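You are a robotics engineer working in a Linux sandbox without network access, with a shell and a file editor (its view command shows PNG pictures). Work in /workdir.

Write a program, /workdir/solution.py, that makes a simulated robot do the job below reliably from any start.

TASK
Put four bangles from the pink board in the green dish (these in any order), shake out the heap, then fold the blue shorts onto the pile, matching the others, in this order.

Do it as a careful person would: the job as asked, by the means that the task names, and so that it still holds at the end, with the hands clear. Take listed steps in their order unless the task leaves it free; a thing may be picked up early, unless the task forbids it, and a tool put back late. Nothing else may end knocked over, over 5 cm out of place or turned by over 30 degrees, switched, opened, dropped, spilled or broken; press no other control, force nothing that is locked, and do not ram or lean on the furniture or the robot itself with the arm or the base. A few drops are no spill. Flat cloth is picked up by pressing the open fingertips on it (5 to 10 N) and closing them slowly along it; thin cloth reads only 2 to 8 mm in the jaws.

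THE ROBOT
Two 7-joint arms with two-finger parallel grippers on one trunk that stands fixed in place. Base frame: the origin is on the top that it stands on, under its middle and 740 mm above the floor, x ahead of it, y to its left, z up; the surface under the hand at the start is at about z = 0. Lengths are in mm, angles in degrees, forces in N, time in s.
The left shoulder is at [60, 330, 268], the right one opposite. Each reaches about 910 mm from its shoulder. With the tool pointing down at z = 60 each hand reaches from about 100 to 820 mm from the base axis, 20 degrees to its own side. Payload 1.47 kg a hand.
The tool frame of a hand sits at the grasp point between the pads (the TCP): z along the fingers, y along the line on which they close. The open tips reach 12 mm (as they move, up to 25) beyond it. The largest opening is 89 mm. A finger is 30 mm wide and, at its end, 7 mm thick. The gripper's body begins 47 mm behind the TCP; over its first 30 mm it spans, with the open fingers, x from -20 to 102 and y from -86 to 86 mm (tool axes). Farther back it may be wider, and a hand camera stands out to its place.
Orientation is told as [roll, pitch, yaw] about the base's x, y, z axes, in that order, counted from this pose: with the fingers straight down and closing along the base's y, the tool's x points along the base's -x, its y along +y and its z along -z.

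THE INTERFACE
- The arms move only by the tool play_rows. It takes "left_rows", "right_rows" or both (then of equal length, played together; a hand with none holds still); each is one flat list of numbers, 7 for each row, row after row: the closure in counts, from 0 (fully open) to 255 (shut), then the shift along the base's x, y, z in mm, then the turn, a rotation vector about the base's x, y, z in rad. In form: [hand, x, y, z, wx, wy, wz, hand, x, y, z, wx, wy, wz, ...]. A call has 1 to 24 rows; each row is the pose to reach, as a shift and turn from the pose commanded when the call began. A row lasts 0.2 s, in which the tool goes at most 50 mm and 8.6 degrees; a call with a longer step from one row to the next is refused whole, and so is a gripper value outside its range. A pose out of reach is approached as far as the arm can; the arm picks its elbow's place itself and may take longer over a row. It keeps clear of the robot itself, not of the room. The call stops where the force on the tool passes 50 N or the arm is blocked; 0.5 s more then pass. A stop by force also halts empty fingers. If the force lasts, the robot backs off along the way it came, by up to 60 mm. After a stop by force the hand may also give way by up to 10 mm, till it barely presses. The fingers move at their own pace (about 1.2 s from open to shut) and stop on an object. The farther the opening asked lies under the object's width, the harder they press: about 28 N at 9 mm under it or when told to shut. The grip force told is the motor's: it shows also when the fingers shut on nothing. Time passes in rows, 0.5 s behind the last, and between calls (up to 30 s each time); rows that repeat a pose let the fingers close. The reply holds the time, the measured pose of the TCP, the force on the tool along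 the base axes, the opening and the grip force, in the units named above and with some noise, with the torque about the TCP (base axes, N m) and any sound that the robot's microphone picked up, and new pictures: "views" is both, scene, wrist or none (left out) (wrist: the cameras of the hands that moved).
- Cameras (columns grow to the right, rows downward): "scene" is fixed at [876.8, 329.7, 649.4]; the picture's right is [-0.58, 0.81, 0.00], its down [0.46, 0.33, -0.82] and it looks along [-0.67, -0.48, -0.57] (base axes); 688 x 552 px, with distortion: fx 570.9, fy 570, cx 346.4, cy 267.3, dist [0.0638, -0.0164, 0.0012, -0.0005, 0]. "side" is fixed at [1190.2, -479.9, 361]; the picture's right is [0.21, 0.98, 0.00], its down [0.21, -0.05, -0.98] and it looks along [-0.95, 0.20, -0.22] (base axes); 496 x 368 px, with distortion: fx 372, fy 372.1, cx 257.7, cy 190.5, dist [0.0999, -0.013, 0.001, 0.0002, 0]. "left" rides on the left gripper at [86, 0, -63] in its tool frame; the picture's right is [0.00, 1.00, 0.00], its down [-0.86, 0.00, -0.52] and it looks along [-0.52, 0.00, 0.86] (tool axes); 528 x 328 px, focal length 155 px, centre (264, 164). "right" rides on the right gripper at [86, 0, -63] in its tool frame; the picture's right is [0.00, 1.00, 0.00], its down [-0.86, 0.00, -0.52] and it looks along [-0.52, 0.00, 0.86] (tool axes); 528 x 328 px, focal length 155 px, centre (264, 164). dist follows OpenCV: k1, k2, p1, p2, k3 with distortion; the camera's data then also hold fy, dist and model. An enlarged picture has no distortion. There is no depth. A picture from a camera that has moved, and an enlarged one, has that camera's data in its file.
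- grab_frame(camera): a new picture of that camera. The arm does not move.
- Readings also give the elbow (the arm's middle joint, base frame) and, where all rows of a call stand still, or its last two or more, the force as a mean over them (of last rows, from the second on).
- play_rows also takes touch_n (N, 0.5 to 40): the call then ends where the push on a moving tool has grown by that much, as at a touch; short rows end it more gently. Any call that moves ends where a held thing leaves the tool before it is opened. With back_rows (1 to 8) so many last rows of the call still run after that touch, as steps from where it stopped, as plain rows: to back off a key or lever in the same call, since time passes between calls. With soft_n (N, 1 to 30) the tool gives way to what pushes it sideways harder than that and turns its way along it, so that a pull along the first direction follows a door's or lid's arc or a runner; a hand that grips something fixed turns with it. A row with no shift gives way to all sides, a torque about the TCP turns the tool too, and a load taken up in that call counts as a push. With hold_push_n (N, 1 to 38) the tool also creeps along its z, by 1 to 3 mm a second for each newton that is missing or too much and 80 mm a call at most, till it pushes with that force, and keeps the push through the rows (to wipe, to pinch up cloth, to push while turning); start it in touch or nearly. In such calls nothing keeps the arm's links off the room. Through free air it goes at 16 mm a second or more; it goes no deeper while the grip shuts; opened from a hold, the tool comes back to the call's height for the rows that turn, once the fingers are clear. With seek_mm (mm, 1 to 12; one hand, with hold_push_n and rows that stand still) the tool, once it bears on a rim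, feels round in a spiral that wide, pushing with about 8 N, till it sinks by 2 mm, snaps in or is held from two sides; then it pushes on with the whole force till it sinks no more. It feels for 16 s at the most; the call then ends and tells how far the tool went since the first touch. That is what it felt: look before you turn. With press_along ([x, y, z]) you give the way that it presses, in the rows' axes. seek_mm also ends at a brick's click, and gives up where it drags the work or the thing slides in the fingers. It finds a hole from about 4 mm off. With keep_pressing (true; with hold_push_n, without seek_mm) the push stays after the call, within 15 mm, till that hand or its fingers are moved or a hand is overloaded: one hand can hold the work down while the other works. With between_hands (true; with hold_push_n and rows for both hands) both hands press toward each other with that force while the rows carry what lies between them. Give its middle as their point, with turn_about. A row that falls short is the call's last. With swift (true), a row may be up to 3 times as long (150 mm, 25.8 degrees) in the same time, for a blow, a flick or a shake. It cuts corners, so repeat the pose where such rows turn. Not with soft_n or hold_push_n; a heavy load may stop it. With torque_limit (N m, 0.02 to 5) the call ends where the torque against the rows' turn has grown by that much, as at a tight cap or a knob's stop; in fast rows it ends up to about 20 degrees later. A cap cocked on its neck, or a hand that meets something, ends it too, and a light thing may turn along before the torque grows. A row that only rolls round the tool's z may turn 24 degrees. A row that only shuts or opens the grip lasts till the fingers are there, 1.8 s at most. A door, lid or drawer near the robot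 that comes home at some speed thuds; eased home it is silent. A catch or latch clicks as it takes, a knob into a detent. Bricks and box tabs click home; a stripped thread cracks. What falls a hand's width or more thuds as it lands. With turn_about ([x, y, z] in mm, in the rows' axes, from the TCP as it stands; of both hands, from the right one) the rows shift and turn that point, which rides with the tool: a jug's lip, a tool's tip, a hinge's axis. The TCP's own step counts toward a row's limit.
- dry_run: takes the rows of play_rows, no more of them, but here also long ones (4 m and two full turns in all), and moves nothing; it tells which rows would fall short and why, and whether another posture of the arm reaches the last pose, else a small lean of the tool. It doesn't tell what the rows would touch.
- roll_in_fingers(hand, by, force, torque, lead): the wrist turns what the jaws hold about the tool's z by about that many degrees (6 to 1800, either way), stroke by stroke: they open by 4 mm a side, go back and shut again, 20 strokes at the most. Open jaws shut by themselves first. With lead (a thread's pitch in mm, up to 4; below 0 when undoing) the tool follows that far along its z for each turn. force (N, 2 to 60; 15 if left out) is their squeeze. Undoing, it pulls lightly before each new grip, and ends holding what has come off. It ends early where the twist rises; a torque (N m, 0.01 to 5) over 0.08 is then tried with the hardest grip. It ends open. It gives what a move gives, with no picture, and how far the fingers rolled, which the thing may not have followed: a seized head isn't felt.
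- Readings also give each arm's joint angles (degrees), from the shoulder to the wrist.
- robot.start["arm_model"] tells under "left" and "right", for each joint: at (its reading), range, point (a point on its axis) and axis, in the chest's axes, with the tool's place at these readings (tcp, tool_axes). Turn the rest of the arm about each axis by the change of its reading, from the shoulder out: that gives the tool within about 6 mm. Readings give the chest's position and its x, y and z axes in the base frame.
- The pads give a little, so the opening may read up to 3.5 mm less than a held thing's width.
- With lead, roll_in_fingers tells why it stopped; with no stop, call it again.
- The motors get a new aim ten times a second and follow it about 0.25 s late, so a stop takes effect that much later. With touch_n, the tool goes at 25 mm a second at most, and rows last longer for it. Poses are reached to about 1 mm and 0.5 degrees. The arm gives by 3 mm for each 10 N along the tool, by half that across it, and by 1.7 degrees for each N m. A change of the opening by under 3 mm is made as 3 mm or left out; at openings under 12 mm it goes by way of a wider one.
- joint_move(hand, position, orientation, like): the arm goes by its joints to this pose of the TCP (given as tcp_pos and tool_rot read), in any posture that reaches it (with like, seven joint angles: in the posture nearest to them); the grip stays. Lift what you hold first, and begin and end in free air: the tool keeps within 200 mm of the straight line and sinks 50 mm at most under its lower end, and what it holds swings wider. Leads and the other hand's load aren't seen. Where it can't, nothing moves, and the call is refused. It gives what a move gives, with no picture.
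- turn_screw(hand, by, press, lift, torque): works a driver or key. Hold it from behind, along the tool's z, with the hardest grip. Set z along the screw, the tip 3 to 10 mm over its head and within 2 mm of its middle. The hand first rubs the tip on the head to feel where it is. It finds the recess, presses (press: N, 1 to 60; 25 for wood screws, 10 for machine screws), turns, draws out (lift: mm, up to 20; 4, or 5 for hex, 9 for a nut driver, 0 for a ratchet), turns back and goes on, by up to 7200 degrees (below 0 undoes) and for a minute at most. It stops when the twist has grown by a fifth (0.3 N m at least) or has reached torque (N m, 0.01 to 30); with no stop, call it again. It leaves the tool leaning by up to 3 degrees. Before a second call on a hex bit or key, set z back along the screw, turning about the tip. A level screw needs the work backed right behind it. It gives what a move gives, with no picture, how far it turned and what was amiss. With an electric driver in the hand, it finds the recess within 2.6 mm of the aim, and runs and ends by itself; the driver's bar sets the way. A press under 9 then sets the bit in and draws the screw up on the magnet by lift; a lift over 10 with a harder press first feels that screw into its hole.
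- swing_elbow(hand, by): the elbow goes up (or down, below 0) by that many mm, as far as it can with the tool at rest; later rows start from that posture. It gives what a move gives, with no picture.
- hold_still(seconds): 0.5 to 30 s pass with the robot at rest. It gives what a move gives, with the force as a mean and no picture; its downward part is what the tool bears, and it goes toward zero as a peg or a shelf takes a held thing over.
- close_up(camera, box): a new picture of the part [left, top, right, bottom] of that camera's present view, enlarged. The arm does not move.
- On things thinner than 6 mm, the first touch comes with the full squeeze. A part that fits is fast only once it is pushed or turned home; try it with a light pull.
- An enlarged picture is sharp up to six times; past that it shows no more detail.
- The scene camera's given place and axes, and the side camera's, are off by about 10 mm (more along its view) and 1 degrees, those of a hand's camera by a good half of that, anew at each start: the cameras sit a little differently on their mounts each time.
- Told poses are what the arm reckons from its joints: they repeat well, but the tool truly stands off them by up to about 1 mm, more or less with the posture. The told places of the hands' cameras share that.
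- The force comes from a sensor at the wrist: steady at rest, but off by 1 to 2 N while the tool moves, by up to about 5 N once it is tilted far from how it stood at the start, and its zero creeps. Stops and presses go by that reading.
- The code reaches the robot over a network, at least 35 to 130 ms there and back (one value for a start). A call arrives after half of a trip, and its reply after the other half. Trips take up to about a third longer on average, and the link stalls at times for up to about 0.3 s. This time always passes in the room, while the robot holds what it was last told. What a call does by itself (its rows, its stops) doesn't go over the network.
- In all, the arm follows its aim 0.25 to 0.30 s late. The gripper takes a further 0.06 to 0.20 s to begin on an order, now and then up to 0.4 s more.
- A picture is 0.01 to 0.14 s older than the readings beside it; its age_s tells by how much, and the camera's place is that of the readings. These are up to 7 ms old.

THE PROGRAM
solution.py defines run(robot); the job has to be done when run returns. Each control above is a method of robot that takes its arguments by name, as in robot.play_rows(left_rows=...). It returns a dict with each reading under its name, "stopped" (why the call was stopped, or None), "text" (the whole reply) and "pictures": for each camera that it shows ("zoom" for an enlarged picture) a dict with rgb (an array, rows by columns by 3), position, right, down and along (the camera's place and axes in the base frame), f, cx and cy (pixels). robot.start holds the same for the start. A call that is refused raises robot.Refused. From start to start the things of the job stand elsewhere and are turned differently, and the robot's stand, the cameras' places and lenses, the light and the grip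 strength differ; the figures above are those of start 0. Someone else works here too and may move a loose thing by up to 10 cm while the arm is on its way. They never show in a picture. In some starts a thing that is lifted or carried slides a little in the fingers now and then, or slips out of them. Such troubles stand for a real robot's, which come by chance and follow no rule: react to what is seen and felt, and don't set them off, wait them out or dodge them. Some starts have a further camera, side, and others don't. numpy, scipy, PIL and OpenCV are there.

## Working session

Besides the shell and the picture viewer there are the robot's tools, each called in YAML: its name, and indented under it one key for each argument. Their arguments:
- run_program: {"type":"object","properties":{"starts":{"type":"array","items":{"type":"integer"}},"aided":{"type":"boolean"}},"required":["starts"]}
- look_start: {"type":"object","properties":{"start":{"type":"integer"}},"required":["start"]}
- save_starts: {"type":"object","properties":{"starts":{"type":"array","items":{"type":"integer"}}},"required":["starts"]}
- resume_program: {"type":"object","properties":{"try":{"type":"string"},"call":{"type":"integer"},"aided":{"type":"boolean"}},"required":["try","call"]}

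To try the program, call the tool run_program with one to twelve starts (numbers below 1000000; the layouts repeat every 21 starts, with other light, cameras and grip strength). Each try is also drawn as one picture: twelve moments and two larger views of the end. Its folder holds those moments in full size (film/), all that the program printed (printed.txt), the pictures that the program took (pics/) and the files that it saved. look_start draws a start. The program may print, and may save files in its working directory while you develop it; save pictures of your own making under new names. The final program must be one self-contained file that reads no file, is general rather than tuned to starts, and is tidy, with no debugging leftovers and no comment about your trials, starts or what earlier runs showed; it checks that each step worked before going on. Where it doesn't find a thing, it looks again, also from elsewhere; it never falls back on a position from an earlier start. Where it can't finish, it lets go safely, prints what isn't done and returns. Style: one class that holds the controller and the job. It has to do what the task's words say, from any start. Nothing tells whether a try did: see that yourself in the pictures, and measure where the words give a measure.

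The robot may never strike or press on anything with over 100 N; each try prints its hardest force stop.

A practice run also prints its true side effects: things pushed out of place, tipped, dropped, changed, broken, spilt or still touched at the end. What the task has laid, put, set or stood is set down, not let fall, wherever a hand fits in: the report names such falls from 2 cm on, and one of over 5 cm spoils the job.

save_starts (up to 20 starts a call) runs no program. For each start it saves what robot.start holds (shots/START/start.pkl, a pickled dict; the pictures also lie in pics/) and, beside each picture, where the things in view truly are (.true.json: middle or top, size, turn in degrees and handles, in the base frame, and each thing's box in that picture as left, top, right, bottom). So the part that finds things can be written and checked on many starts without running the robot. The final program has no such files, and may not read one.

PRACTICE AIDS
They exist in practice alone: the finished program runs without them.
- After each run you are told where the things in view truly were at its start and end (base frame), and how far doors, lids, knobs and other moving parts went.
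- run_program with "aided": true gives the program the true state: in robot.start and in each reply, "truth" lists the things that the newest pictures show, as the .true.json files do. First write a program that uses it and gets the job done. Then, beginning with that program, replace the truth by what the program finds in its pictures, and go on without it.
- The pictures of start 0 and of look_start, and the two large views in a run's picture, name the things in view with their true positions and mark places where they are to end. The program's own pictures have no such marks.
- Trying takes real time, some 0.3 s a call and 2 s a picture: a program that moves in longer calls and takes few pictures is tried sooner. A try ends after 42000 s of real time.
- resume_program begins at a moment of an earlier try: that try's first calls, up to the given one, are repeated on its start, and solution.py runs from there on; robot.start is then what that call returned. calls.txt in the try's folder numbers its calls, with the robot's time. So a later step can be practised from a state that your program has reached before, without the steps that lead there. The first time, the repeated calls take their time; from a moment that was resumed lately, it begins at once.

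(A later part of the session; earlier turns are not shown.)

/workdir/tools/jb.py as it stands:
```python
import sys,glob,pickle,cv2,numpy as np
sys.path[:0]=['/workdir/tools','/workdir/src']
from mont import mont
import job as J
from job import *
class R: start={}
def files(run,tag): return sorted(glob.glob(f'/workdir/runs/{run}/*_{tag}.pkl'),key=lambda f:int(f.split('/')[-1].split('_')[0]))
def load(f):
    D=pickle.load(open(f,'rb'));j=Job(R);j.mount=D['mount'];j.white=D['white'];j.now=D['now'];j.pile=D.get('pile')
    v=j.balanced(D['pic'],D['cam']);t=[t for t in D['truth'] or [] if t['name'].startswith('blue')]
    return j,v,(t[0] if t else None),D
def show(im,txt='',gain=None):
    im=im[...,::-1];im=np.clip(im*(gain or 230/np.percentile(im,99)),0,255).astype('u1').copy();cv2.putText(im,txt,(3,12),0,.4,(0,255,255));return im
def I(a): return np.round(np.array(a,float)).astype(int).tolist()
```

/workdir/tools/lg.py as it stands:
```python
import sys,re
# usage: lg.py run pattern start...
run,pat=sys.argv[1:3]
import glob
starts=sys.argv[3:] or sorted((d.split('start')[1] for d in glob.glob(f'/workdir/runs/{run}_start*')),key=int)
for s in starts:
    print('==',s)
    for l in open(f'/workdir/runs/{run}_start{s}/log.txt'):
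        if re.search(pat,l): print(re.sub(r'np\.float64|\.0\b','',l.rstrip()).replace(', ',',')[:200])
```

run_program:
  starts: [0,1,2,3,4,6,8,11,12,13,14,18]
  aided: true

```text
start 0: the program ran to its end; ended at 174 s after 128 calls; force stops 0; side effects: none; picture: runs/042_start0/film.png
truly, at the start (base frame, mm): bangle middle [531.0, -172.0, 14.0], turned 71.0 degrees; keep dish top [488.0, 99.0, 10.0], turned 86.0 degrees; bangle middle [431.0, -35.0, 15.0], turned -94.0 degrees; bangle middle [530.0, -62.0, 15.0], turned 27.0 degrees; bangle middle [430.0, -318.0, 9.0], turned 39.0 degrees; blue denim shorts middle [187.0, -687.0, 33.0], its own corners (two of the hem, then the upper outer ends) [[115.0, -749.0, 1.0], [232.0, -732.0, 1.0], [238.0, -666.0, 3.0], [64.0, -624.0, 6.0]], the middle of its top edge [225.0, -589.0, 1.0], 24% lying open; folded cream shorts middle [245.0, 32.0, 34.0], turned 88.0 degrees; pink board middle [330.0, 19.0, 3.0], turned 86.0 degrees; folded black shorts middle [253.0, 29.0, 15.0], turned 85.0 degrees; green dish middle [488.0, 99.0, 19.0], turned 86.0 degrees
truly, at the end (base frame, mm): bangle middle [520.0, 131.0, 19.0], turned -133.0 degrees; keep dish top [488.0, 99.0, 10.0], turned 86.0 degrees; bangle middle [458.0, 135.0, 19.0], turned 30.0 degrees; bangle middle [517.0, 68.0, 19.0], turned 70.0 degrees; bangle middle [454.0, 71.0, 19.0], turned 38.0 degrees; blue denim shorts middle [384.0, -310.0, 8.0], its own corners (two of the hem, then the upper outer ends) [[633.0, -532.0, 17.0], [585.0, -24.0, 12.0], [147.0, -141.0, 20.0], [172.0, -497.0, 7.0]], the middle of its top edge [160.0, -318.0, 2.0], 88% lying open; folded cream shorts middle [245.0, 32.0, 34.0], turned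 88.0 degrees; pink board middle [330.0, 19.0, 3.0], turned 86.0 degrees; green dish middle [488.0, 99.0, 19.0], turned 86.0 degrees; folded black shorts middle [253.0, 29.0, 15.0], turned 85.0 degrees; yellow small plug middle [341.0, 345.0, 6.0], turned 90.0 degrees; yellow lead middle [459.0, 375.0, 2.0]; yellow wide plug middle [340.0, 405.0, 6.0], turned 90.0 degrees; white small plug middle [339.0, 459.0, 6.0], turned 90.0 degrees
truly, parts that move: pink mailer front wall turns from 90 (shut) to 0 (open) degrees: 0 at the start, 0 to 0 on the way, 0 at the end; pink mailer left front ear turns from 90 (shut) to 0 (open) degrees: -0 at the start, -0 to -0 on the way, -0 at the end; pink mailer right front ear turns from 90 (shut) to 0 (open) degrees: -0 at the start, -0 to -0 on the way, -0 at the end; pink mailer left inner wall turns from 90 (shut) to 0 (open) degrees: 0 at the start, 0 to 0 on the way, 0 at the end; pink mailer left wall top turns from 90 (shut) to 0 (open) degrees: 0 at the start, 0 to 0 on the way, 0 at the end; pink mailer left outer wall turns from 90 (shut) to 0 (open) degrees: 0 at the start, 0 to 0 on the way, 0 at the end

start 1: the program ran to its end; ended at 142 s after 107 calls; force stops 0; side effects: none; picture: runs/042_start1/film.png
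truly, at the start (base frame, mm): bangle middle [553.0, -103.0, 13.0], turned 87.0 degrees; keep dish top [471.0, 159.0, 10.0], turned 89.0 degrees; bangle middle [424.0, -61.0, 15.0], turned -91.0 degrees; bangle middle [507.0, 18.0, 15.0], turned -91.0 degrees; bangle middle [421.0, 22.0, 15.0], turned -91.0 degrees; blue denim shorts middle [241.0, -706.0, 33.0], its own corners (two of the hem, then the upper outer ends) [[173.0, -774.0, 1.0], [288.0, -748.0, 1.0], [290.0, -682.0, 3.0], [114.0, -652.0, 6.0]], the middle of its top edge [272.0, -606.0, 1.0], 24% lying open; folded cream shorts middle [232.0, 80.0, 34.0], turned 90.0 degrees; folded black shorts middle [242.0, 81.0, 15.0], turned 88.0 degrees; pink board middle [318.0, 71.0, 3.0], turned 89.0 degrees; green dish middle [471.0, 159.0, 19.0], turned 89.0 degrees
truly, at the end (base frame, mm): bangle middle [503.0, 189.0, 19.0], turned -93.0 degrees; keep dish top [471.0, 159.0, 10.0], turned 89.0 degrees; bangle middle [441.0, 190.0, 19.0], turned -104.0 degrees; bangle middle [501.0, 125.0, 19.0], turned -50.0 degrees; bangle middle [439.0, 127.0, 19.0], turned 81.0 degrees; blue denim shorts middle [448.0, -386.0, 26.0], its own corners (two of the hem, then the upper outer ends) [[418.0, -400.0, 2.0], [546.0, -418.0, 2.0], [333.0, -412.0, 1.0], [272.0, -344.0, 17.0]], the middle of its top edge [326.0, -348.0, 13.0], 28% lying open; yellow small plug middle [341.0, 395.0, 6.0], turned 90.0 degrees; yellow wide plug middle [340.0, 455.0, 6.0], turned 90.0 degrees; yellow lead middle [459.0, 425.0, 2.0]; white small plug middle [339.0, 509.0, 6.0], turned 90.0 degrees; green dish middle [471.0, 159.0, 19.0], turned 89.0 degrees; folded cream shorts middle [232.0, 80.0, 34.0], turned 90.0 degrees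; white wide plug middle [340.0, 569.0, 6.0], turned 90.0 degrees
truly, parts that move: pink mailer front wall turns from 90 (shut) to 0 (open) degrees: 0 at the start, 0 to 0 on the way, 0 at the end; pink mailer right front ear turns from 90 (shut) to 0 (open) degrees: -0 at the start, -0 to -0 on the way, -0 at the end; pink mailer left front ear turns from 90 (shut) to 0 (open) degrees: -0 at the start, -0 to -0 on the way, -0 at the end; pink mailer left outer wall turns from 90 (shut) to 0 (open) degrees: 0 at the start, 0 to 0 on the way, 0 at the end

start 2: the program ran to its end; ended at 316 s after 203 calls; force stops 0; side effects: none; picture: runs/042_start2/film.png
truly, at the start (base frame, mm): bangle middle [571.0, -136.0, 15.0], turned -28.0 degrees; keep dish top [486.0, -1.0, 10.0], turned 91.0 degrees; bangle middle [531.0, -223.0, 15.0], turned -89.0 degrees; bangle middle [472.0, -364.0, 9.0], turned -30.0 degrees; bangle middle [439.0, -139.0, 15.0], turned -89.0 degrees; blue denim shorts middle [248.0, -807.0, 33.0], its own corners (two of the hem, then the upper outer ends) [[186.0, -879.0, 1.0], [300.0, -845.0, 1.0], [296.0, -778.0, 3.0], [117.0, -763.0, 6.0]], the middle of its top edge [272.0, -704.0, 1.0], 24% lying open; green dish middle [486.0, -1.0, 19.0], turned 91.0 degrees; pink board middle [335.0, -92.0, 3.0], turned 91.0 degrees; folded cream shorts middle [249.0, -86.0, 34.0], turned 92.0 degrees; folded black shorts middle [259.0, -83.0, 15.0], turned 89.0 degrees
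truly, at the end (base frame, mm): bangle middle [455.0, -32.0, 19.0], turned -96.0 degrees; keep dish top [486.0, -1.0, 10.0], turned 91.0 degrees; bangle middle [517.0, 31.0, 19.0], turned -6.0 degrees; bangle middle [454.0, 30.0, 19.0], turned -85.0 degrees; bangle middle [517.0, -32.0, 19.0], turned -30.0 degrees; blue denim shorts middle [264.0, -101.0, 54.0], its own corners (two of the hem, then the upper outer ends) [[210.0, 50.0, 74.0], [228.0, 38.0, 45.0], [111.0, -40.0, 72.0], [99.0, -90.0, 36.0]], the middle of its top edge [117.0, -220.0, 66.0], 31% lying open; folded cream shorts middle [249.0, -86.0, 34.0], turned 92.0 degrees; folded black shorts middle [259.0, -83.0, 15.0], turned 89.0 degrees; yellow wide plug middle [340.0, 355.0, 6.0], turned 90.0 degrees; yellow small plug middle [341.0, 295.0, 6.0], turned 90.0 degrees; white small plug middle [339.0, 409.0, 6.0], turned 90.0 degrees; white wide plug middle [340.0, 469.0, 6.0], turned 90.0 degrees; yellow lead middle [459.0, 325.0, 2.0]; pink board middle [335.0, -93.0, 3.0], turned 91.0 degrees; white lead middle [460.0, 439.0, 2.0]
truly, parts that move: pink mailer left front ear turns from 90 (shut) to 0 (open) degrees: -0 at the start, -0 to -0 on the way, -0 at the end; pink mailer front wall turns from 90 (shut) to 0 (open) degrees: 0 at the start, 0 to 0 on the way, 0 at the end; pink mailer right front ear turns from 90 (shut) to 0 (open) degrees: -0 at the start, -0 to -0 on the way, -0 at the end

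start 3: the program ran to its end; ended at 307 s after 191 calls; force stops 0; side effects: none; picture: runs/042_start3/film.png
truly, at the start (base frame, mm): bangle middle [527.0, -122.0, 15.0], turned 119.0 degrees; keep dish top [482.0, 121.0, 10.0], turned 87.0 degrees; bangle middle [543.0, -23.0, 15.0], turned 15.0 degrees; bangle middle [427.0, -14.0, 15.0], turned -93.0 degrees; bangle middle [426.0, -96.0, 15.0], turned -93.0 degrees; blue denim shorts middle [143.0, -727.0, 33.0], its own corners (two of the hem, then the upper outer ends) [[99.0, -812.0, 2.0], [201.0, -752.0, 1.0], [182.0, -689.0, 3.0], [5.0, -715.0, 6.0]], the middle of its top edge [142.0, -622.0, 1.0], 24% lying open; green dish middle [482.0, 121.0, 19.0], turned 87.0 degrees; pink board middle [326.0, 40.0, 3.0], turned 87.0 degrees; folded cream shorts middle [241.0, 52.0, 34.0], turned 88.0 degrees; folded black shorts middle [249.0, 50.0, 15.0], turned 85.0 degrees
truly, at the end (base frame, mm): bangle middle [516.0, 151.0, 19.0], turned 164.0 degrees; keep dish top [483.0, 121.0, 10.0], turned 87.0 degrees; bangle middle [454.0, 155.0, 19.0], turned 17.0 degrees; bangle middle [511.0, 89.0, 19.0], turned -52.0 degrees; bangle middle [450.0, 92.0, 19.0], turned 117.0 degrees; blue denim shorts middle [261.0, 29.0, 56.0], its own corners (two of the hem, then the upper outer ends) [[214.0, 178.0, 69.0], [242.0, 162.0, 45.0], [117.0, 86.0, 74.0], [110.0, 62.0, 72.0]], the middle of its top edge [118.0, -77.0, 59.0], 29% lying open; folded cream shorts middle [241.0, 52.0, 34.0], turned 88.0 degrees; folded black shorts middle [249.0, 50.0, 15.0], turned 85.0 degrees; yellow small plug middle [341.0, 395.0, 6.0], turned 90.0 degrees; yellow wide plug middle [340.0, 455.0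, 6.0], turned 90.0 degrees; pink board middle [326.0, 40.0, 3.0], turned 87.0 degrees; yellow lead middle [459.0, 425.0, 2.0]; white small plug middle [339.0, 509.0, 6.0], turned 90.0 degrees; white wide plug middle [340.0, 569.0, 6.0], turned 90.0 degrees; green dish middle [483.0, 121.0, 19.0], turned 87.0 degrees

start 4: the program ran to its end; ended at 182 s after 145 calls; force stops 0; side effects: denim shorts is still touched; picture: runs/042_start4/film.png
truly, at the start (base frame, mm): bangle middle [429.0, -249.0, 9.0], turned 140.0 degrees; keep dish top [464.0, 177.0, 10.0], turned 94.0 degrees; bangle middle [521.0, -43.0, 15.0], turned -86.0 degrees; bangle middle [425.0, 36.0, 15.0], turned -86.0 degrees; bangle middle [547.0, 45.0, 15.0], turned -112.0 degrees; blue denim shorts middle [115.0, -661.0, 33.0], its own corners (two of the hem, then the upper outer ends) [[43.0, -723.0, 1.0], [160.0, -706.0, 1.0], [166.0, -640.0, 3.0], [-8.0, -598.0, 6.0]], the middle of its top edge [153.0, -563.0, 1.0], 24% lying open; folded cream shorts middle [232.0, 79.0, 34.0], turned 95.0 degrees; folded black shorts middle [241.0, 85.0, 15.0], turned 92.0 degrees; pink board middle [318.0, 77.0, 3.0], turned 94.0 degrees; green dish middle [464.0, 177.0, 19.0], turned 94.0 degrees
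truly, at the end (base frame, mm): bangle middle [495.0, 212.0, 19.0], turned -134.0 degrees; keep dish top [464.0, 177.0, 10.0], turned 94.0 degrees; bangle middle [433.0, 207.0, 19.0], turned -110.0 degrees; bangle middle [500.0, 150.0, 19.0], turned -83.0 degrees; bangle middle [436.0, 145.0, 19.0], turned 146.0 degrees; blue denim shorts middle [436.0, -408.0, 311.0], its own corners (two of the hem, then the upper outer ends) [[458.0, -496.0, 194.0], [363.0, -418.0, 2.0], [353.0, -428.0, 265.0], [414.0, -427.0, 608.0]], the middle of its top edge [378.0, -458.0, 442.0], 13% lying open; folded cream shorts middle [232.0, 79.0, 34.0], turned 95.0 degrees; pink board middle [318.0, 77.0, 3.0], turned 94.0 degrees; folded black shorts middle [241.0, 85.0, 15.0], turned 92.0 degrees; green dish middle [464.0, 177.0, 19.0], turned 94.0 degrees
truly, parts that move: pink mailer front wall turns from 90 (shut) to 0 (open) degrees: 0 at the start, 0 to 0 on the way, 0 at the end; pink mailer right front ear turns from 90 (shut) to 0 (open) degrees: -0 at the start, -0 to -0 on the way, -0 at the end; pink mailer left front ear turns from 90 (shut) to 0 (open) degrees: -0 at the start, -0 to -0 on the way, -0 at the end; pink mailer right outer wall turns from 90 (shut) to 0 (open) degrees: 0 at the start, 0 to 0 on the way, 0 at the end; pink mailer left inner wall turns from 90 (shut) to 0 (open) degrees: 0 at the start, 0 to 0 on the way, 0 at the end; pink mailer left wall top turns from 90 (shut) to 0 (open) degrees: 0 at the start, 0 to 0 on the way, 0 at the end; pink mailer left outer wall turns from 90 (shut) to 0 (open) degrees: 0 at the start, 0 to 0 on the way, 0 at the end

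start 6: the program ran to its end; ended at 162 s after 118 calls; force stops 0; side effects: denim shorts is still touched; picture: runs/042_start6/film.png
truly, at the start (base frame, mm): bangle middle [564.0, 55.0, 15.0], turned 175.0 degrees; keep dish top [479.0, 171.0, 10.0], turned 93.0 degrees; bangle middle [533.0, -49.0, 15.0], turned -87.0 degrees; bangle middle [414.0, -273.0, 9.0], turned -2.0 degrees; bangle middle [438.0, 31.0, 15.0], turned -87.0 degrees; blue denim shorts middle [98.0, -720.0, 33.0], its own corners (two of the hem, then the upper outer ends) [[54.0, -805.0, 1.0], [156.0, -746.0, 1.0], [138.0, -682.0, 3.0], [-40.0, -708.0, 6.0]], the middle of its top edge [97.0, -615.0, 1.0], 24% lying open; pink board middle [331.0, 74.0, 3.0], turned 93.0 degrees; green dish middle [479.0, 171.0, 19.0], turned 93.0 degrees; folded cream shorts middle [245.0, 77.0, 34.0], turned 94.0 degrees; folded black shorts middle [254.0, 83.0, 15.0], turned 91.0 degrees
truly, at the end (base frame, mm): bangle middle [509.0, 204.0, 19.0], turned 171.0 degrees; keep dish top [479.0, 171.0, 10.0], turned 93.0 degrees; bangle middle [445.0, 201.0, 19.0], turned -82.0 degrees; bangle middle [512.0, 142.0, 19.0], turned -89.0 degrees; bangle middle [449.0, 138.0, 19.0], turned 6.0 degrees; blue denim shorts middle [418.0, -294.0, 190.0], its own corners (two of the hem, then the upper outer ends) [[409.0, -324.0, 2.0], [492.0, -226.0, 40.0], [414.0, -274.0, 461.0], [481.0, -341.0, 172.0]], the middle of its top edge [420.0, -369.0, 337.0], 12% lying open
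truly, parts that move: pink mailer front wall turns from 90 (shut) to 0 (open) degrees: 0 at the start, 0 to 0 on the way, 0 at the end; pink mailer right front ear turns from 90 (shut) to 0 (open) degrees: -0 at the start, -0 to -0 on the way, -0 at the end; pink mailer left front ear turns from 90 (shut) to 0 (open) degrees: -0 at the start, -0 to -0 on the way, -0 at the end; pink mailer left inner wall turns from 90 (shut) to 0 (open) degrees: 0 at the start, 0 to 0 on the way, 0 at the end; pink mailer left wall top turns from 90 (shut) to 0 (open) degrees: 0 at the start, 0 to 0 on the way, 0 at the end

start 8: the program ran to its end; ended at 345 s after 221 calls; force stops 0; side effects: none; picture: runs/042_start8/film.png
truly, at the start (base frame, mm): bangle middle [426.0, -56.0, 15.0], turned -84.0 degrees; keep dish top [459.0, 86.0, 10.0], turned 96.0 degrees; bangle middle [517.0, -38.0, 15.0], turned -74.0 degrees; bangle middle [544.0, -143.0, 15.0], turned 36.0 degrees; bangle middle [395.0, -342.0, 9.0], turned -135.0 degrees; blue denim shorts middle [107.0, -794.0, 33.0], its own corners (two of the hem, then the upper outer ends) [[29.0, -850.0, 1.0], [147.0, -843.0, 1.0], [159.0, -777.0, 3.0], [-11.0, -721.0, 6.0]], the middle of its top edge [153.0, -700.0, 1.0], 24% lying open; folded cream shorts middle [232.0, -22.0, 34.0], turned 98.0 degrees; folded black shorts middle [240.0, -19.0, 15.0], turned 95.0 degrees; pink board middle [318.0, -20.0, 3.0], turned 96.0 degrees; green dish middle [459.0, 86.0, 19.0], turned 96.0 degrees
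truly, at the end (base frame, mm): bangle middle [487.0, 122.0, 19.0], turned -72.0 degrees; keep dish top [459.0, 86.0, 10.0], turned 96.0 degrees; bangle middle [425.0, 115.0, 19.0], turned -84.0 degrees; bangle middle [433.0, 51.0, 19.0], turned 31.0 degrees; bangle middle [494.0, 60.0, 19.0], turned -128.0 degrees; blue denim shorts middle [249.0, -44.0, 56.0], its own corners (two of the hem, then the upper outer ends) [[176.0, 91.0, 74.0], [191.0, 95.0, 45.0], [106.0, 8.0, 73.0], [82.0, -52.0, 51.0]], the middle of its top edge [117.0, -170.0, 69.0], 30% lying open; folded cream shorts middle [232.0, -22.0, 34.0], turned 97.0 degrees; folded black shorts middle [240.0, -19.0, 15.0], turned 95.0 degrees; yellow wide plug middle [340.0, 355.0, 6.0], turned 90.0 degrees; yellow small plug middle [341.0, 295.0, 6.0], turned 90.0 degrees; white small plug middle [339.0, 409.0, 6.0], turned 90.0 degrees; yellow lead middle [459.0, 325.0, 2.0]; white wide plug middle [340.0, 469.0, 6.0], turned 90.0 degrees; pink board middle [318.0, -20.0, 3.0], turned 96.0 degrees; white lead middle [460.0, 439.0, 2.0]; wiring chart middle [94.0, 623.0, 172.0], turned 89.0 degrees

start 11: the program ran to its end; ended at 311 s after 205 calls; force stops 0; side effects: none; picture: runs/042_start11/film.png
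truly, at the start (base frame, mm): bangle middle [462.0, -340.0, 9.0], turned 117.0 degrees; keep dish top [461.0, 50.0, 10.0], turned 93.0 degrees; bangle middle [547.0, -88.0, 15.0], turned -128.0 degrees; bangle middle [421.0, -91.0, 15.0], turned -87.0 degrees; bangle middle [550.0, -183.0, 15.0], turned -141.0 degrees; blue denim shorts middle [230.0, -821.0, 33.0], its own corners (two of the hem, then the upper outer ends) [[180.0, -903.0, 1.0], [286.0, -851.0, 1.0], [272.0, -786.0, 3.0], [93.0, -800.0, 6.0]], the middle of its top edge [236.0, -717.0, 1.0], 24% lying open; folded cream shorts middle [229.0, -47.0, 34.0], turned 95.0 degrees; pink board middle [315.0, -49.0, 3.0], turned 93.0 degrees; green dish middle [461.0, 50.0, 19.0], turned 93.0 degrees; folded black shorts middle [237.0, -41.0, 15.0], turned 92.0 degrees
truly, at the end (base frame, mm): bangle middle [490.0, 86.0, 19.0], turned -132.0 degrees; keep dish top [461.0, 50.0, 10.0], turned 93.0 degrees; bangle middle [428.0, 83.0, 19.0], turned -131.0 degrees; bangle middle [496.0, 24.0, 19.0], turned -135.0 degrees; bangle middle [432.0, 18.0, 19.0], turned 119.0 degrees; blue denim shorts middle [240.0, -60.0, 55.0], its own corners (two of the hem, then the upper outer ends) [[182.0, 103.0, 63.0], [192.0, 73.0, 46.0], [94.0, -13.0, 78.0], [77.0, -43.0, 46.0]], the middle of its top edge [92.0, -184.0, 63.0], 31% lying open; folded cream shorts middle [229.0, -47.0, 34.0], turned 95.0 degrees; folded black shorts middle [237.0, -41.0, 15.0], turned 92.0 degrees; yellow wide plug middle [340.0, 355.0, 6.0], turned 90.0 degrees; yellow small plug middle [341.0, 295.0, 6.0], turned 90.0 degrees; white small plug middle [339.0, 409.0, 6.0], turned 90.0 degrees; yellow lead middle [459.0, 325.0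, 2.0]; white wide plug middle [340.0, 469.0, 6.0], turned 90.0 degrees; pink board middle [315.0, -49.0, 3.0], turned 93.0 degrees; white lead middle [460.0, 439.0, 2.0]
truly, parts that move: pink mailer front wall turns from 90 (shut) to 0 (open) degrees: 0 at the start, 0 to 0 on the way, 0 at the end; pink mailer left front ear turns from 90 (shut) to 0 (open) degrees: -0 at the start, -0 to -0 on the way, -0 at the end; pink mailer right front ear turns from 90 (shut) to 0 (open) degrees: -0 at the start, -0 to -0 on the way, -0 at the end

start 12: the program ran to its end; ended at 317 s after 203 calls; force stops 0; side effects: none; picture: runs/042_start12/film.png
truly, at the start (base frame, mm): bangle middle [531.0, -229.0, 15.0], turned 29.0 degrees; keep dish top [495.0, 10.0, 10.0], turned 88.0 degrees; bangle middle [419.0, -339.0, 9.0], turned -60.0 degrees; bangle middle [582.0, -120.0, 15.0], turned -165.0 degrees; bangle middle [442.0, -126.0, 15.0], turned -92.0 degrees; blue denim shorts middle [220.0, -822.0, 33.0], its own corners (two of the hem, then the upper outer ends) [[132.0, -859.0, 1.0], [249.0, -879.0, 1.0], [275.0, -817.0, 3.0], [122.0, -725.0, 6.0]], the middle of its top edge [287.0, -741.0, 1.0], 24% lying open; folded cream shorts middle [254.0, -65.0, 34.0], turned 90.0 degrees; folded black shorts middle [264.0, -65.0, 15.0], turned 87.0 degrees; pink board middle [340.0, -75.0, 3.0], turned 88.0 degrees; green dish middle [495.0, 10.0, 19.0], turned 88.0 degrees
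truly, at the end (base frame, mm): bangle middle [528.0, 41.0, 19.0], turned -129.0 degrees; keep dish top [495.0, 10.0, 10.0], turned 88.0 degrees; bangle middle [465.0, 42.0, 19.0], turned -157.0 degrees; bangle middle [524.0, -23.0, 19.0], turned 25.0 degrees; bangle middle [462.0, -21.0, 19.0], turned -59.0 degrees; blue denim shorts middle [269.0, -82.0, 56.0], its own corners (two of the hem, then the upper outer ends) [[227.0, 73.0, 64.0], [246.0, 35.0, 45.0], [127.0, -25.0, 77.0], [102.0, -54.0, 49.0]], the middle of its top edge [120.0, -203.0, 71.0], 30% lying open; folded cream shorts middle [255.0, -65.0, 34.0], turned 90.0 degrees; folded black shorts middle [264.0, -65.0, 15.0], turned 87.0 degrees; yellow wide plug middle [340.0, 355.0, 6.0], turned 90.0 degrees; yellow small plug middle [341.0, 295.0, 6.0], turned 90.0 degrees; white small plug middle [339.0, 409.0, 6.0], turned 90.0 degrees; yellow lead middle [459.0, 325.0, 2.0]; white wide plug middle [340.0, 469.0, 6.0], turned 90.0 degrees; pink board middle [340.0, -75.0, 3.0], turned 88.0 degrees; white lead middle [460.0, 439.0, 2.0]

start 13: the program ran to its end; ended at 192 s after 152 calls; force stops 0; side effects: denim shorts is still touched; picture: runs/042_start13/film.png
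truly, at the start (base frame, mm): bangle middle [427.0, 5.0, 15.0], turned -83.0 degrees; keep dish top [458.0, 147.0, 10.0], turned 97.0 degrees; bangle middle [528.0, -69.0, 15.0], turned -83.0 degrees; bangle middle [482.0, -272.0, 9.0], turned -159.0 degrees; bangle middle [531.0, 19.0, 15.0], turned 166.0 degrees; blue denim shorts middle [137.0, -642.0, 33.0], its own corners (two of the hem, then the upper outer ends) [[80.0, -719.0, 1.0], [190.0, -677.0, 1.0], [182.0, -611.0, 3.0], [3.0, -608.0, 6.0]], the middle of its top edge [153.0, -539.0, 1.0], 24% lying open; green dish middle [458.0, 147.0, 19.0], turned 97.0 degrees; pink board middle [318.0, 39.0, 3.0], turned 97.0 degrees; folded cream shorts middle [232.0, 36.0, 34.0], turned 98.0 degrees; folded black shorts middle [240.0, 38.0, 15.0], turned 96.0 degrees
truly, at the end (base frame, mm): bangle middle [486.0, 183.0, 19.0], turned -124.0 degrees; keep dish top [458.0, 147.0, 10.0], turned 97.0 degrees; bangle middle [424.0, 175.0, 19.0], turned 166.0 degrees; bangle middle [494.0, 121.0, 19.0], turned -82.0 degrees; bangle middle [432.0, 113.0, 19.0], turned -158.0 degrees; blue denim shorts middle [436.0, -413.0, 308.0], its own corners (two of the hem, then the upper outer ends) [[511.0, -420.0, 188.0], [341.0, -396.0, 2.0], [341.0, -423.0, 268.0], [418.0, -427.0, 609.0]], the middle of its top edge [365.0, -455.0, 445.0], 14% lying open; folded cream shorts middle [232.0, 36.0, 34.0], turned 98.0 degrees; pink board middle [318.0, 39.0, 3.0], turned 97.0 degrees; folded black shorts middle [240.0, 38.0, 15.0], turned 96.0 degrees; green dish middle [458.0, 147.0, 19.0], turned 97.0 degrees
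truly, parts that move: pink mailer front wall turns from 90 (shut) to 0 (open) degrees: 0 at the start, 0 to 0 on the way, 0 at the end; pink mailer left front ear turns from 90 (shut) to 0 (open) degrees: -0 at the start, -0 to -0 on the way, -0 at the end; pink mailer right front ear turns from 90 (shut) to 0 (open) degrees: -0 at the start, -0 to -0 on the way, -0 at the end; pink mailer left outer wall turns from 90 (shut) to 0 (open) degrees: 0 at the start, 0 to 0 on the way, 0 at the end; pink mailer right outer wall turns from 90 (shut) to 0 (open) degrees: 0 at the start, 0 to 0 on the way, 0 at the end

start 14: the program ran to its end; ended at 301 s after 199 calls; force stops 0; side effects: none; picture: runs/042_start14/film.png
truly, at the start (base frame, mm): bangle middle [415.0, -108.0, 15.0], turned -94.0 degrees; keep dish top [472.0, 26.0, 10.0], turned 86.0 degrees; bangle middle [448.0, -338.0, 9.0], turned -88.0 degrees; bangle middle [544.0, -106.0, 15.0], turned 93.0 degrees; bangle middle [542.0, -221.0, 14.0], turned 32.0 degrees; blue denim shorts middle [122.0, -752.0, 33.0], its own corners (two of the hem, then the upper outer ends) [[52.0, -817.0, 1.0], [168.0, -797.0, 1.0], [173.0, -730.0, 3.0], [-2.0, -693.0, 6.0]], the middle of its top edge [158.0, -654.0, 1.0], 24% lying open; folded cream shorts middle [230.0, -41.0, 34.0], turned 87.0 degrees; folded black shorts middle [238.0, -43.0, 15.0], turned 85.0 degrees; pink board middle [315.0, -54.0, 3.0], turned 86.0 degrees; green dish middle [472.0, 26.0, 19.0], turned 86.0 degrees
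truly, at the end (base frame, mm): bangle middle [506.0, 56.0, 19.0], turned -131.0 degrees; keep dish top [472.0, 26.0, 10.0], turned 86.0 degrees; bangle middle [444.0, 60.0, 19.0], turned 96.0 degrees; bangle middle [502.0, -7.0, 19.0], turned 40.0 degrees; bangle middle [440.0, -4.0, 19.0], turned -87.0 degrees; blue denim shorts middle [248.0, -57.0, 56.0], its own corners (two of the hem, then the upper outer ends) [[206.0, 91.0, 66.0], [231.0, 86.0, 45.0], [106.0, 19.0, 64.0], [84.0, -37.0, 49.0]], the middle of its top edge [95.0, -162.0, 68.0], 31% lying open; folded cream shorts middle [230.0, -41.0, 34.0], turned 87.0 degrees; folded black shorts middle [237.0, -43.0, 15.0], turned 85.0 degrees; yellow wide plug middle [340.0, 355.0, 6.0], turned 90.0 degrees; yellow small plug middle [341.0, 295.0, 6.0], turned 90.0 degrees; white small plug middle [339.0, 409.0, 6.0], turned 90.0 degrees; white wide plug middle [340.0, 469.0, 6.0], turned 90.0 degrees; yellow lead middle [459.0, 325.0, 2.0]; pink board middle [315.0, -54.0, 3.0], turned 86.0 degrees; white lead middle [460.0, 439.0, 2.0]
truly, parts that move: pink mailer front wall turns from 90 (shut) to 0 (open) degrees: 0 at the start, 0 to 0 on the way, 0 at the end; pink mailer left front ear turns from 90 (shut) to 0 (open) degrees: -0 at the start, -0 to -0 on the way, -0 at the end; pink mailer right front ear turns from 90 (shut) to 0 (open) degrees: -0 at the start, -0 to -0 on the way, -0 at the end

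start 18: the program ran to its end; ended at 296 s after 189 calls; force stops 0; side effects: none; picture: runs/042_start18/film.png
truly, at the start (base frame, mm): bangle middle [539.0, -202.0, 15.0], turned -90.0 degrees; keep dish top [497.0, 21.0, 10.0], turned 90.0 degrees; bangle middle [534.0, -119.0, 15.0], turned -90.0 degrees; bangle middle [443.0, -331.0, 9.0], turned 77.0 degrees; bangle middle [448.0, -116.0, 15.0], turned -90.0 degrees; blue denim shorts middle [151.0, -845.0, 33.0], its own corners (two of the hem, then the upper outer ends) [[59.0, -872.0, 1.0], [173.0, -905.0, 1.0], [206.0, -847.0, 3.0], [65.0, -737.0, 6.0]], the middle of its top edge [227.0, -772.0, 1.0], 24% lying open; folded cream shorts middle [259.0, -59.0, 34.0], turned 91.0 degrees; folded black shorts middle [269.0, -58.0, 15.0], turned 88.0 degrees; pink board middle [345.0, -67.0, 3.0], turned 90.0 degrees; green dish middle [497.0, 21.0, 19.0], turned 90.0 degrees
truly, at the end (base frame, mm): bangle middle [530.0, 54.0, 19.0], turned -91.0 degrees; keep dish top [497.0, 21.0, 10.0], turned 90.0 degrees; bangle middle [467.0, 53.0, 19.0], turned -85.0 degrees; bangle middle [531.0, -8.0, 19.0], turned -85.0 degrees; bangle middle [468.0, -9.0, 19.0], turned 83.0 degrees; blue denim shorts middle [274.0, -82.0, 55.0], its own corners (two of the hem, then the upper outer ends) [[218.0, 65.0, 64.0], [241.0, 37.0, 45.0], [124.0, -14.0, 58.0], [108.0, -78.0, 53.0]], the middle of its top edge [128.0, -197.0, 63.0], 31% lying open; folded cream shorts middle [259.0, -60.0, 34.0], turned 91.0 degrees; folded black shorts middle [269.0, -58.0, 15.0], turned 88.0 degrees; yellow wide plug middle [340.0, 355.0, 6.0], turned 90.0 degrees; yellow small plug middle [341.0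, 295.0, 6.0], turned 90.0 degrees; white small plug middle [339.0, 409.0, 6.0], turned 90.0 degrees; yellow lead middle [459.0, 325.0, 2.0]; white wide plug middle [340.0, 469.0, 6.0], turned 90.0 degrees; pink board middle [345.0, -67.0, 3.0], turned 90.0 degrees; white lead middle [460.0, 439.0, 2.0]
truly, parts that move: pink mailer front wall turns from 90 (shut) to 0 (open) degrees: 0 at the start, 0 to 0 on the way, 0 at the end; pink mailer left front ear turns from 90 (shut) to 0 (open) degrees: -0 at the start, -0 to -0 on the way, -0 at the end; pink mailer right front ear turns from 90 (shut) to 0 (open) degrees: -0 at the start, -0 to -0 on the way, -0 at the end
```

```bash
cd /workdir; python3 tools/lg.py 042 'folded \[|halved \(|with the|END|gap ' 2 3 8 11 12 14 18 | cut -c1-120; for s in 0 1 4 6 13; do python3 tools/lg.py 042 . $s | sed -n '1p;/store_bangles/,$p' | grep -v 'store_b\|joint_move\|fold_once\|fold_shorts\|END' | cut -c1-175; done; python3 tools/seq.py .5 042_2:-2,-1 042_3:-2,-1 042_8:-2,-1 042_11:-2,-1 042_12:-2,-1 042_14:-2,-1 042_18:-2,-1
```

```text
== 2
  gap 46 [576,-321,0]
close_gap #150 t=206 | l p[349,130,280] f[0,0,0] g88.4/0 q[61,-27,-22,132,-10,74,14] | r p[573,-322,64] f[0,0,0] g38.3/0
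  halved ([461,-428,0],[-4,275])
  halved ([445,-520,0],[-5,278])
  folded [11,13,0,-18] pile [390,-234,38] 1
== 3
  gap 42 [563,-306,0]
close_gap #137 t=194 | l p[350,129,280] f[0,0,0] g88.4/0 q[35,-24,0,132,0,72,5] | r p[561,-306,65] f[0,0,0] g41.6/0 q[19
  halved ([435,-423,0],[-4,269])
  halved ([440,-525,0],[-4,274])
  folded [11,-1,4,-19] pile [372,-110,38] -2.4
== 8
  gap 40 [568,-299,0]
close_gap #167 t=235 | l p[349,130,280] f[0,0,0] g88.4/0 q[35,-24,0,132,0,73,5] | r p[565,-299,65] f[0,0,0] g44.4/0 q[17
  halved ([441,-425,0],[-4,260])
  halved ([442,-525,0],[-4,268])
  folded [11,16,1,-20] pile [387,-159,38] 7.5
== 11
  gap 44 [570,-316,0]
close_gap #151 t=207 | l p[350,130,279] f[0,0,0] g88.8/0 q[68,-28,-28,132,-13,74,17] | r p[567,-316,65] f[0,0,0] g40.1/0
  halved ([452,-422,0],[-3,275])
  halved ([440,-525,0],[-6,285])
  folded [10,16,-4,-3] pile [379,-191,38] 4.7
== 12
  gap 33 [576,-318,0]
close_gap #149 t=205 | l p[349,130,281] f[0,0,0] g88.9/0 q[64,-27,-24,132,-11,74,15] | r p[572,-318,63] f[0,0,0] g51.3/0
  halved ([454,-423,0],[-5,268])
  halved ([443,-519,0],[-3,276])
  folded [13,16,0,-16] pile [389,-219,38] -0.9
== 14
  gap 35 [562,-299,0]
close_gap #145 t=189 | l p[350,130,280] f[0,0,0] g88.8/0 q[35,-24,0,132,0,73,5] | r p[560,-301,64] f[0,0,0] g49.1/0 q[18
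  halved ([439,-423,0],[-4,276])
  halved ([443,-523,0],[-2,282])
  folded [12,13,-3,-10] pile [360,-203,38] -3.1
== 18
  gap 53 [562,-294,0]
close_gap #135 t=190 | l p[350,130,280] f[0,0,0] g88.7/0 q[35,-25,0,132,0,72,5] | r p[560,-296,66] f[0,0,0] g31.3/0 q[18
  halved ([442,-426,0],[-3,272])
  halved ([441,-524,0],[-2,279])
  folded [9,12,6,-21] pile [398,-216,38] 0.4
== 0
  corners [(1.81,[-10,4],-52),(0.39,[278,-15],157)]
  corners [(1.99,[-8,7],-56),(-2.82,[15,14],-14)]
  shut #102 t=123 | r p[86,-624,29] f[1,0,7] g8.1/13 q[-88,-6,3,165,1,21,-30]
pick_corner #102 t=123 | l p[330,329,380] f[0,0,-1] g88.8/0 q[22,-40,-13,125,-8,94,-109] | r p[86,-624,29] f[1,0,7] g8.1/13 q[-88,-6,3,165,1,21,-30]
  W2 [338,-379,291] true [335,-372,284]
  shut #115 t=150 | l p[391,-348,301] f[-1,0,0] g6/13 q[49,34,12,101,157,64,-170]
take_free_corner #115 t=150 | l p[391,-348,301] f[-1,0,0] g6/13 q[49,34,12,101,157,64,-170] | r p[421,-420,630] f[0,0,-3] g7.1/10 q[-88,-25,35,70,36,110,84]
stretch_and_shake #118 t=156 | l p[419,-281,529] f[0,-3,-2] g5.3/28 q[51,24,0,56,33,60,-44] | r p[420,-601,530] f[-1,4,-1] g7.1/11 q[-68,-23,20,99,17,74,-48]
  opening #120 t=164 | l p[199,-172,86] f[1,-1,-1] g5.3/28 q[102,15,-26,133,15,15,-26] | r p[188,-488,43] f[1,2,0] g7.1/10 q[-82,-26,45,171,17,43,-54]
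lay_open #124 t=171 | l p[350,130,280] f[0,0,0] g88.8/0 q[36,-24,-1,132,0,72,4] | r p[238,-509,191] f[0,0,0] g49.9/0 q[-80,-38,36,150,13,75,-55]
  open None
   flat own [[633,-532,17],[585,-24,12],[147,-141,20],[172,-497,7]] neck [160,-318,2] open 0.88 top 54 box [[637,-537,4],[579,-15,22],[147,-141,20],[168,-501,10]]
with the shorts: the shorts do not lie open
== 1
  corners [(1.6,[-10,2],-49),(-1.73,[280,2],160)]
  corners [(1.45,[-11,6],-53),(-2.43,[3,16],5)]
  shut #105 t=136 | r p[133,-653,29] f[1,1,7] g8.5/12 q[-81,0,4,158,1,22,-25]
pick_corner #105 t=136 | l p[330,329,380] f[0,0,0] g88.8/0 q[25,-41,-15,125,-10,94,-107] | r p[133,-653,29] f[1,1,7] g8.5/12 q[-81,0,4,158,1,22,-25]
  STOP stopped in row 16 (right hand): the held thing left the tool; the commanded pose is now the measured one
take_free_corner #107 t=141 | l p[330,329,380] f[0,0,0] g88.8/0 q[25,-41,-15,125,-10,94,-107] | r p[420,-420,630] f[0,0,0] g0/21 q[-72,-22,29,71,28,106,45]
with the shorts: stopped in row 16 (right hand): the held thing left the tool; the commanded pose is now the measured one
== 4
  corners [(2.04,[-8,2],-52),(0.18,[281,-16],158)]
  corners [(1.91,[-6,4],-55),(-2.89,[15,12],-9)]
  shut #103 t=122 | r p[15,-601,29] f[1,-1,6] g7.3/25 q[-92,-10,-8,169,-4,21,-42]
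pick_corner #103 t=122 | l p[330,330,379] f[0,0,0] g88.9/0 q[21,-40,-13,125,-8,94,-110] | r p[15,-601,29] f[1,-1,6] g7.3/25 q[-92,-10,-8,169,-4,21,-42]
  W2 False true [470,-374,269]
  W2 False true [420,-378,268]
  W2 False true [389,-431,268]
  W2 False true [393,-460,266]
  W2 False true [439,-514,277]
take_free_corner #145 t=182 | l p[380,-170,220] f[0,0,0] g88.9/0 q[35,22,5,131,129,81,-161] | r p[419,-419,628] f[0,0,-3] g6.3/23 q[-27,16,43,22,-28,138,-44]
with the shorts: a pose is out of reach
== 6
  corners [(2.02,[-10,0],-30),(-0.31,[267,91],178)]
  corners [(1.81,[-10,3],-34),(-2.94,[14,15],-1)]
  shut #104 t=128 | r p[-20,-701,29] f[0,0,7] g8.8/10 q[-97,7,-5,148,1,24,-69]
pick_corner #104 t=128 | l p[331,330,380] f[0,0,0] g88.7/0 q[10,-39,-6,125,-4,94,-115] | r p[-20,-701,29] f[0,0,7] g8.8/10 q[-97,7,-5,148,1,24,-69]
  W2 [333,-373,303] true [327,-381,287]
  shut #117 t=160 | l p[388,-342,312] f[1,-2,-1] g7.2/7 q[40,34,22,102,155,61,-173]
take_free_corner #117 t=160 | l p[388,-342,312] f[1,-2,-1] g7.2/7 q[40,34,22,102,155,61,-173] | r p[420,-420,630] f[0,0,-3] g7.6/6 q[-100,-29,37,69,44,114,77]
  STOP stopped in row 12 (right hand): the held thing left the tool; the commanded pose is now the measured one
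stretch_and_shake #118 t=162 | l p[412,-297,472] f[1,0,-3] g6.5/6 q[43,15,16,86,54,29,-69] | r p[420,-545,556] f[0,0,0] g0/21 q[-86,-27,33,90,25,89,-17]
with the shorts: stopped in row 12 (right hand): the held thing left the tool; the commanded pose is now the measured one
== 13
  corners [(2.16,[-8,1],-40),(-1.34,[99,-182],43)]
  corners [(2.12,[-9,4],-43),(-1.72,[1,16],20)]
  shut #110 t=132 | r p[25,-604,29] f[1,1,7] g7.6/25 q[-38,-21,-71,166,-44,28,-25]
pick_corner #110 t=132 | l p[331,330,380] f[-1,0,0] g88.8/0 q[10,-39,-6,125,-4,94,-115] | r p[25,-604,29] f[1,1,7] g7.6/25 q[-38,-21,-71,166,-44,28,-25]
  W2 False true [474,-341,273]
  W2 False true [411,-361,268]
  W2 False true [371,-404,267]
  W2 False true [373,-476,270]
  W2 False true [434,-534,283]
take_free_corner #152 t=192 | l p[380,-169,221] f[-1,0,0] g88.8/0 q[22,23,18,131,127,78,-163] | r p[420,-420,629] f[0,0,-4] g6.4/21 q[-8,14,-4,23,-5,135,-54]
with the shorts: a pose is out of reach
```

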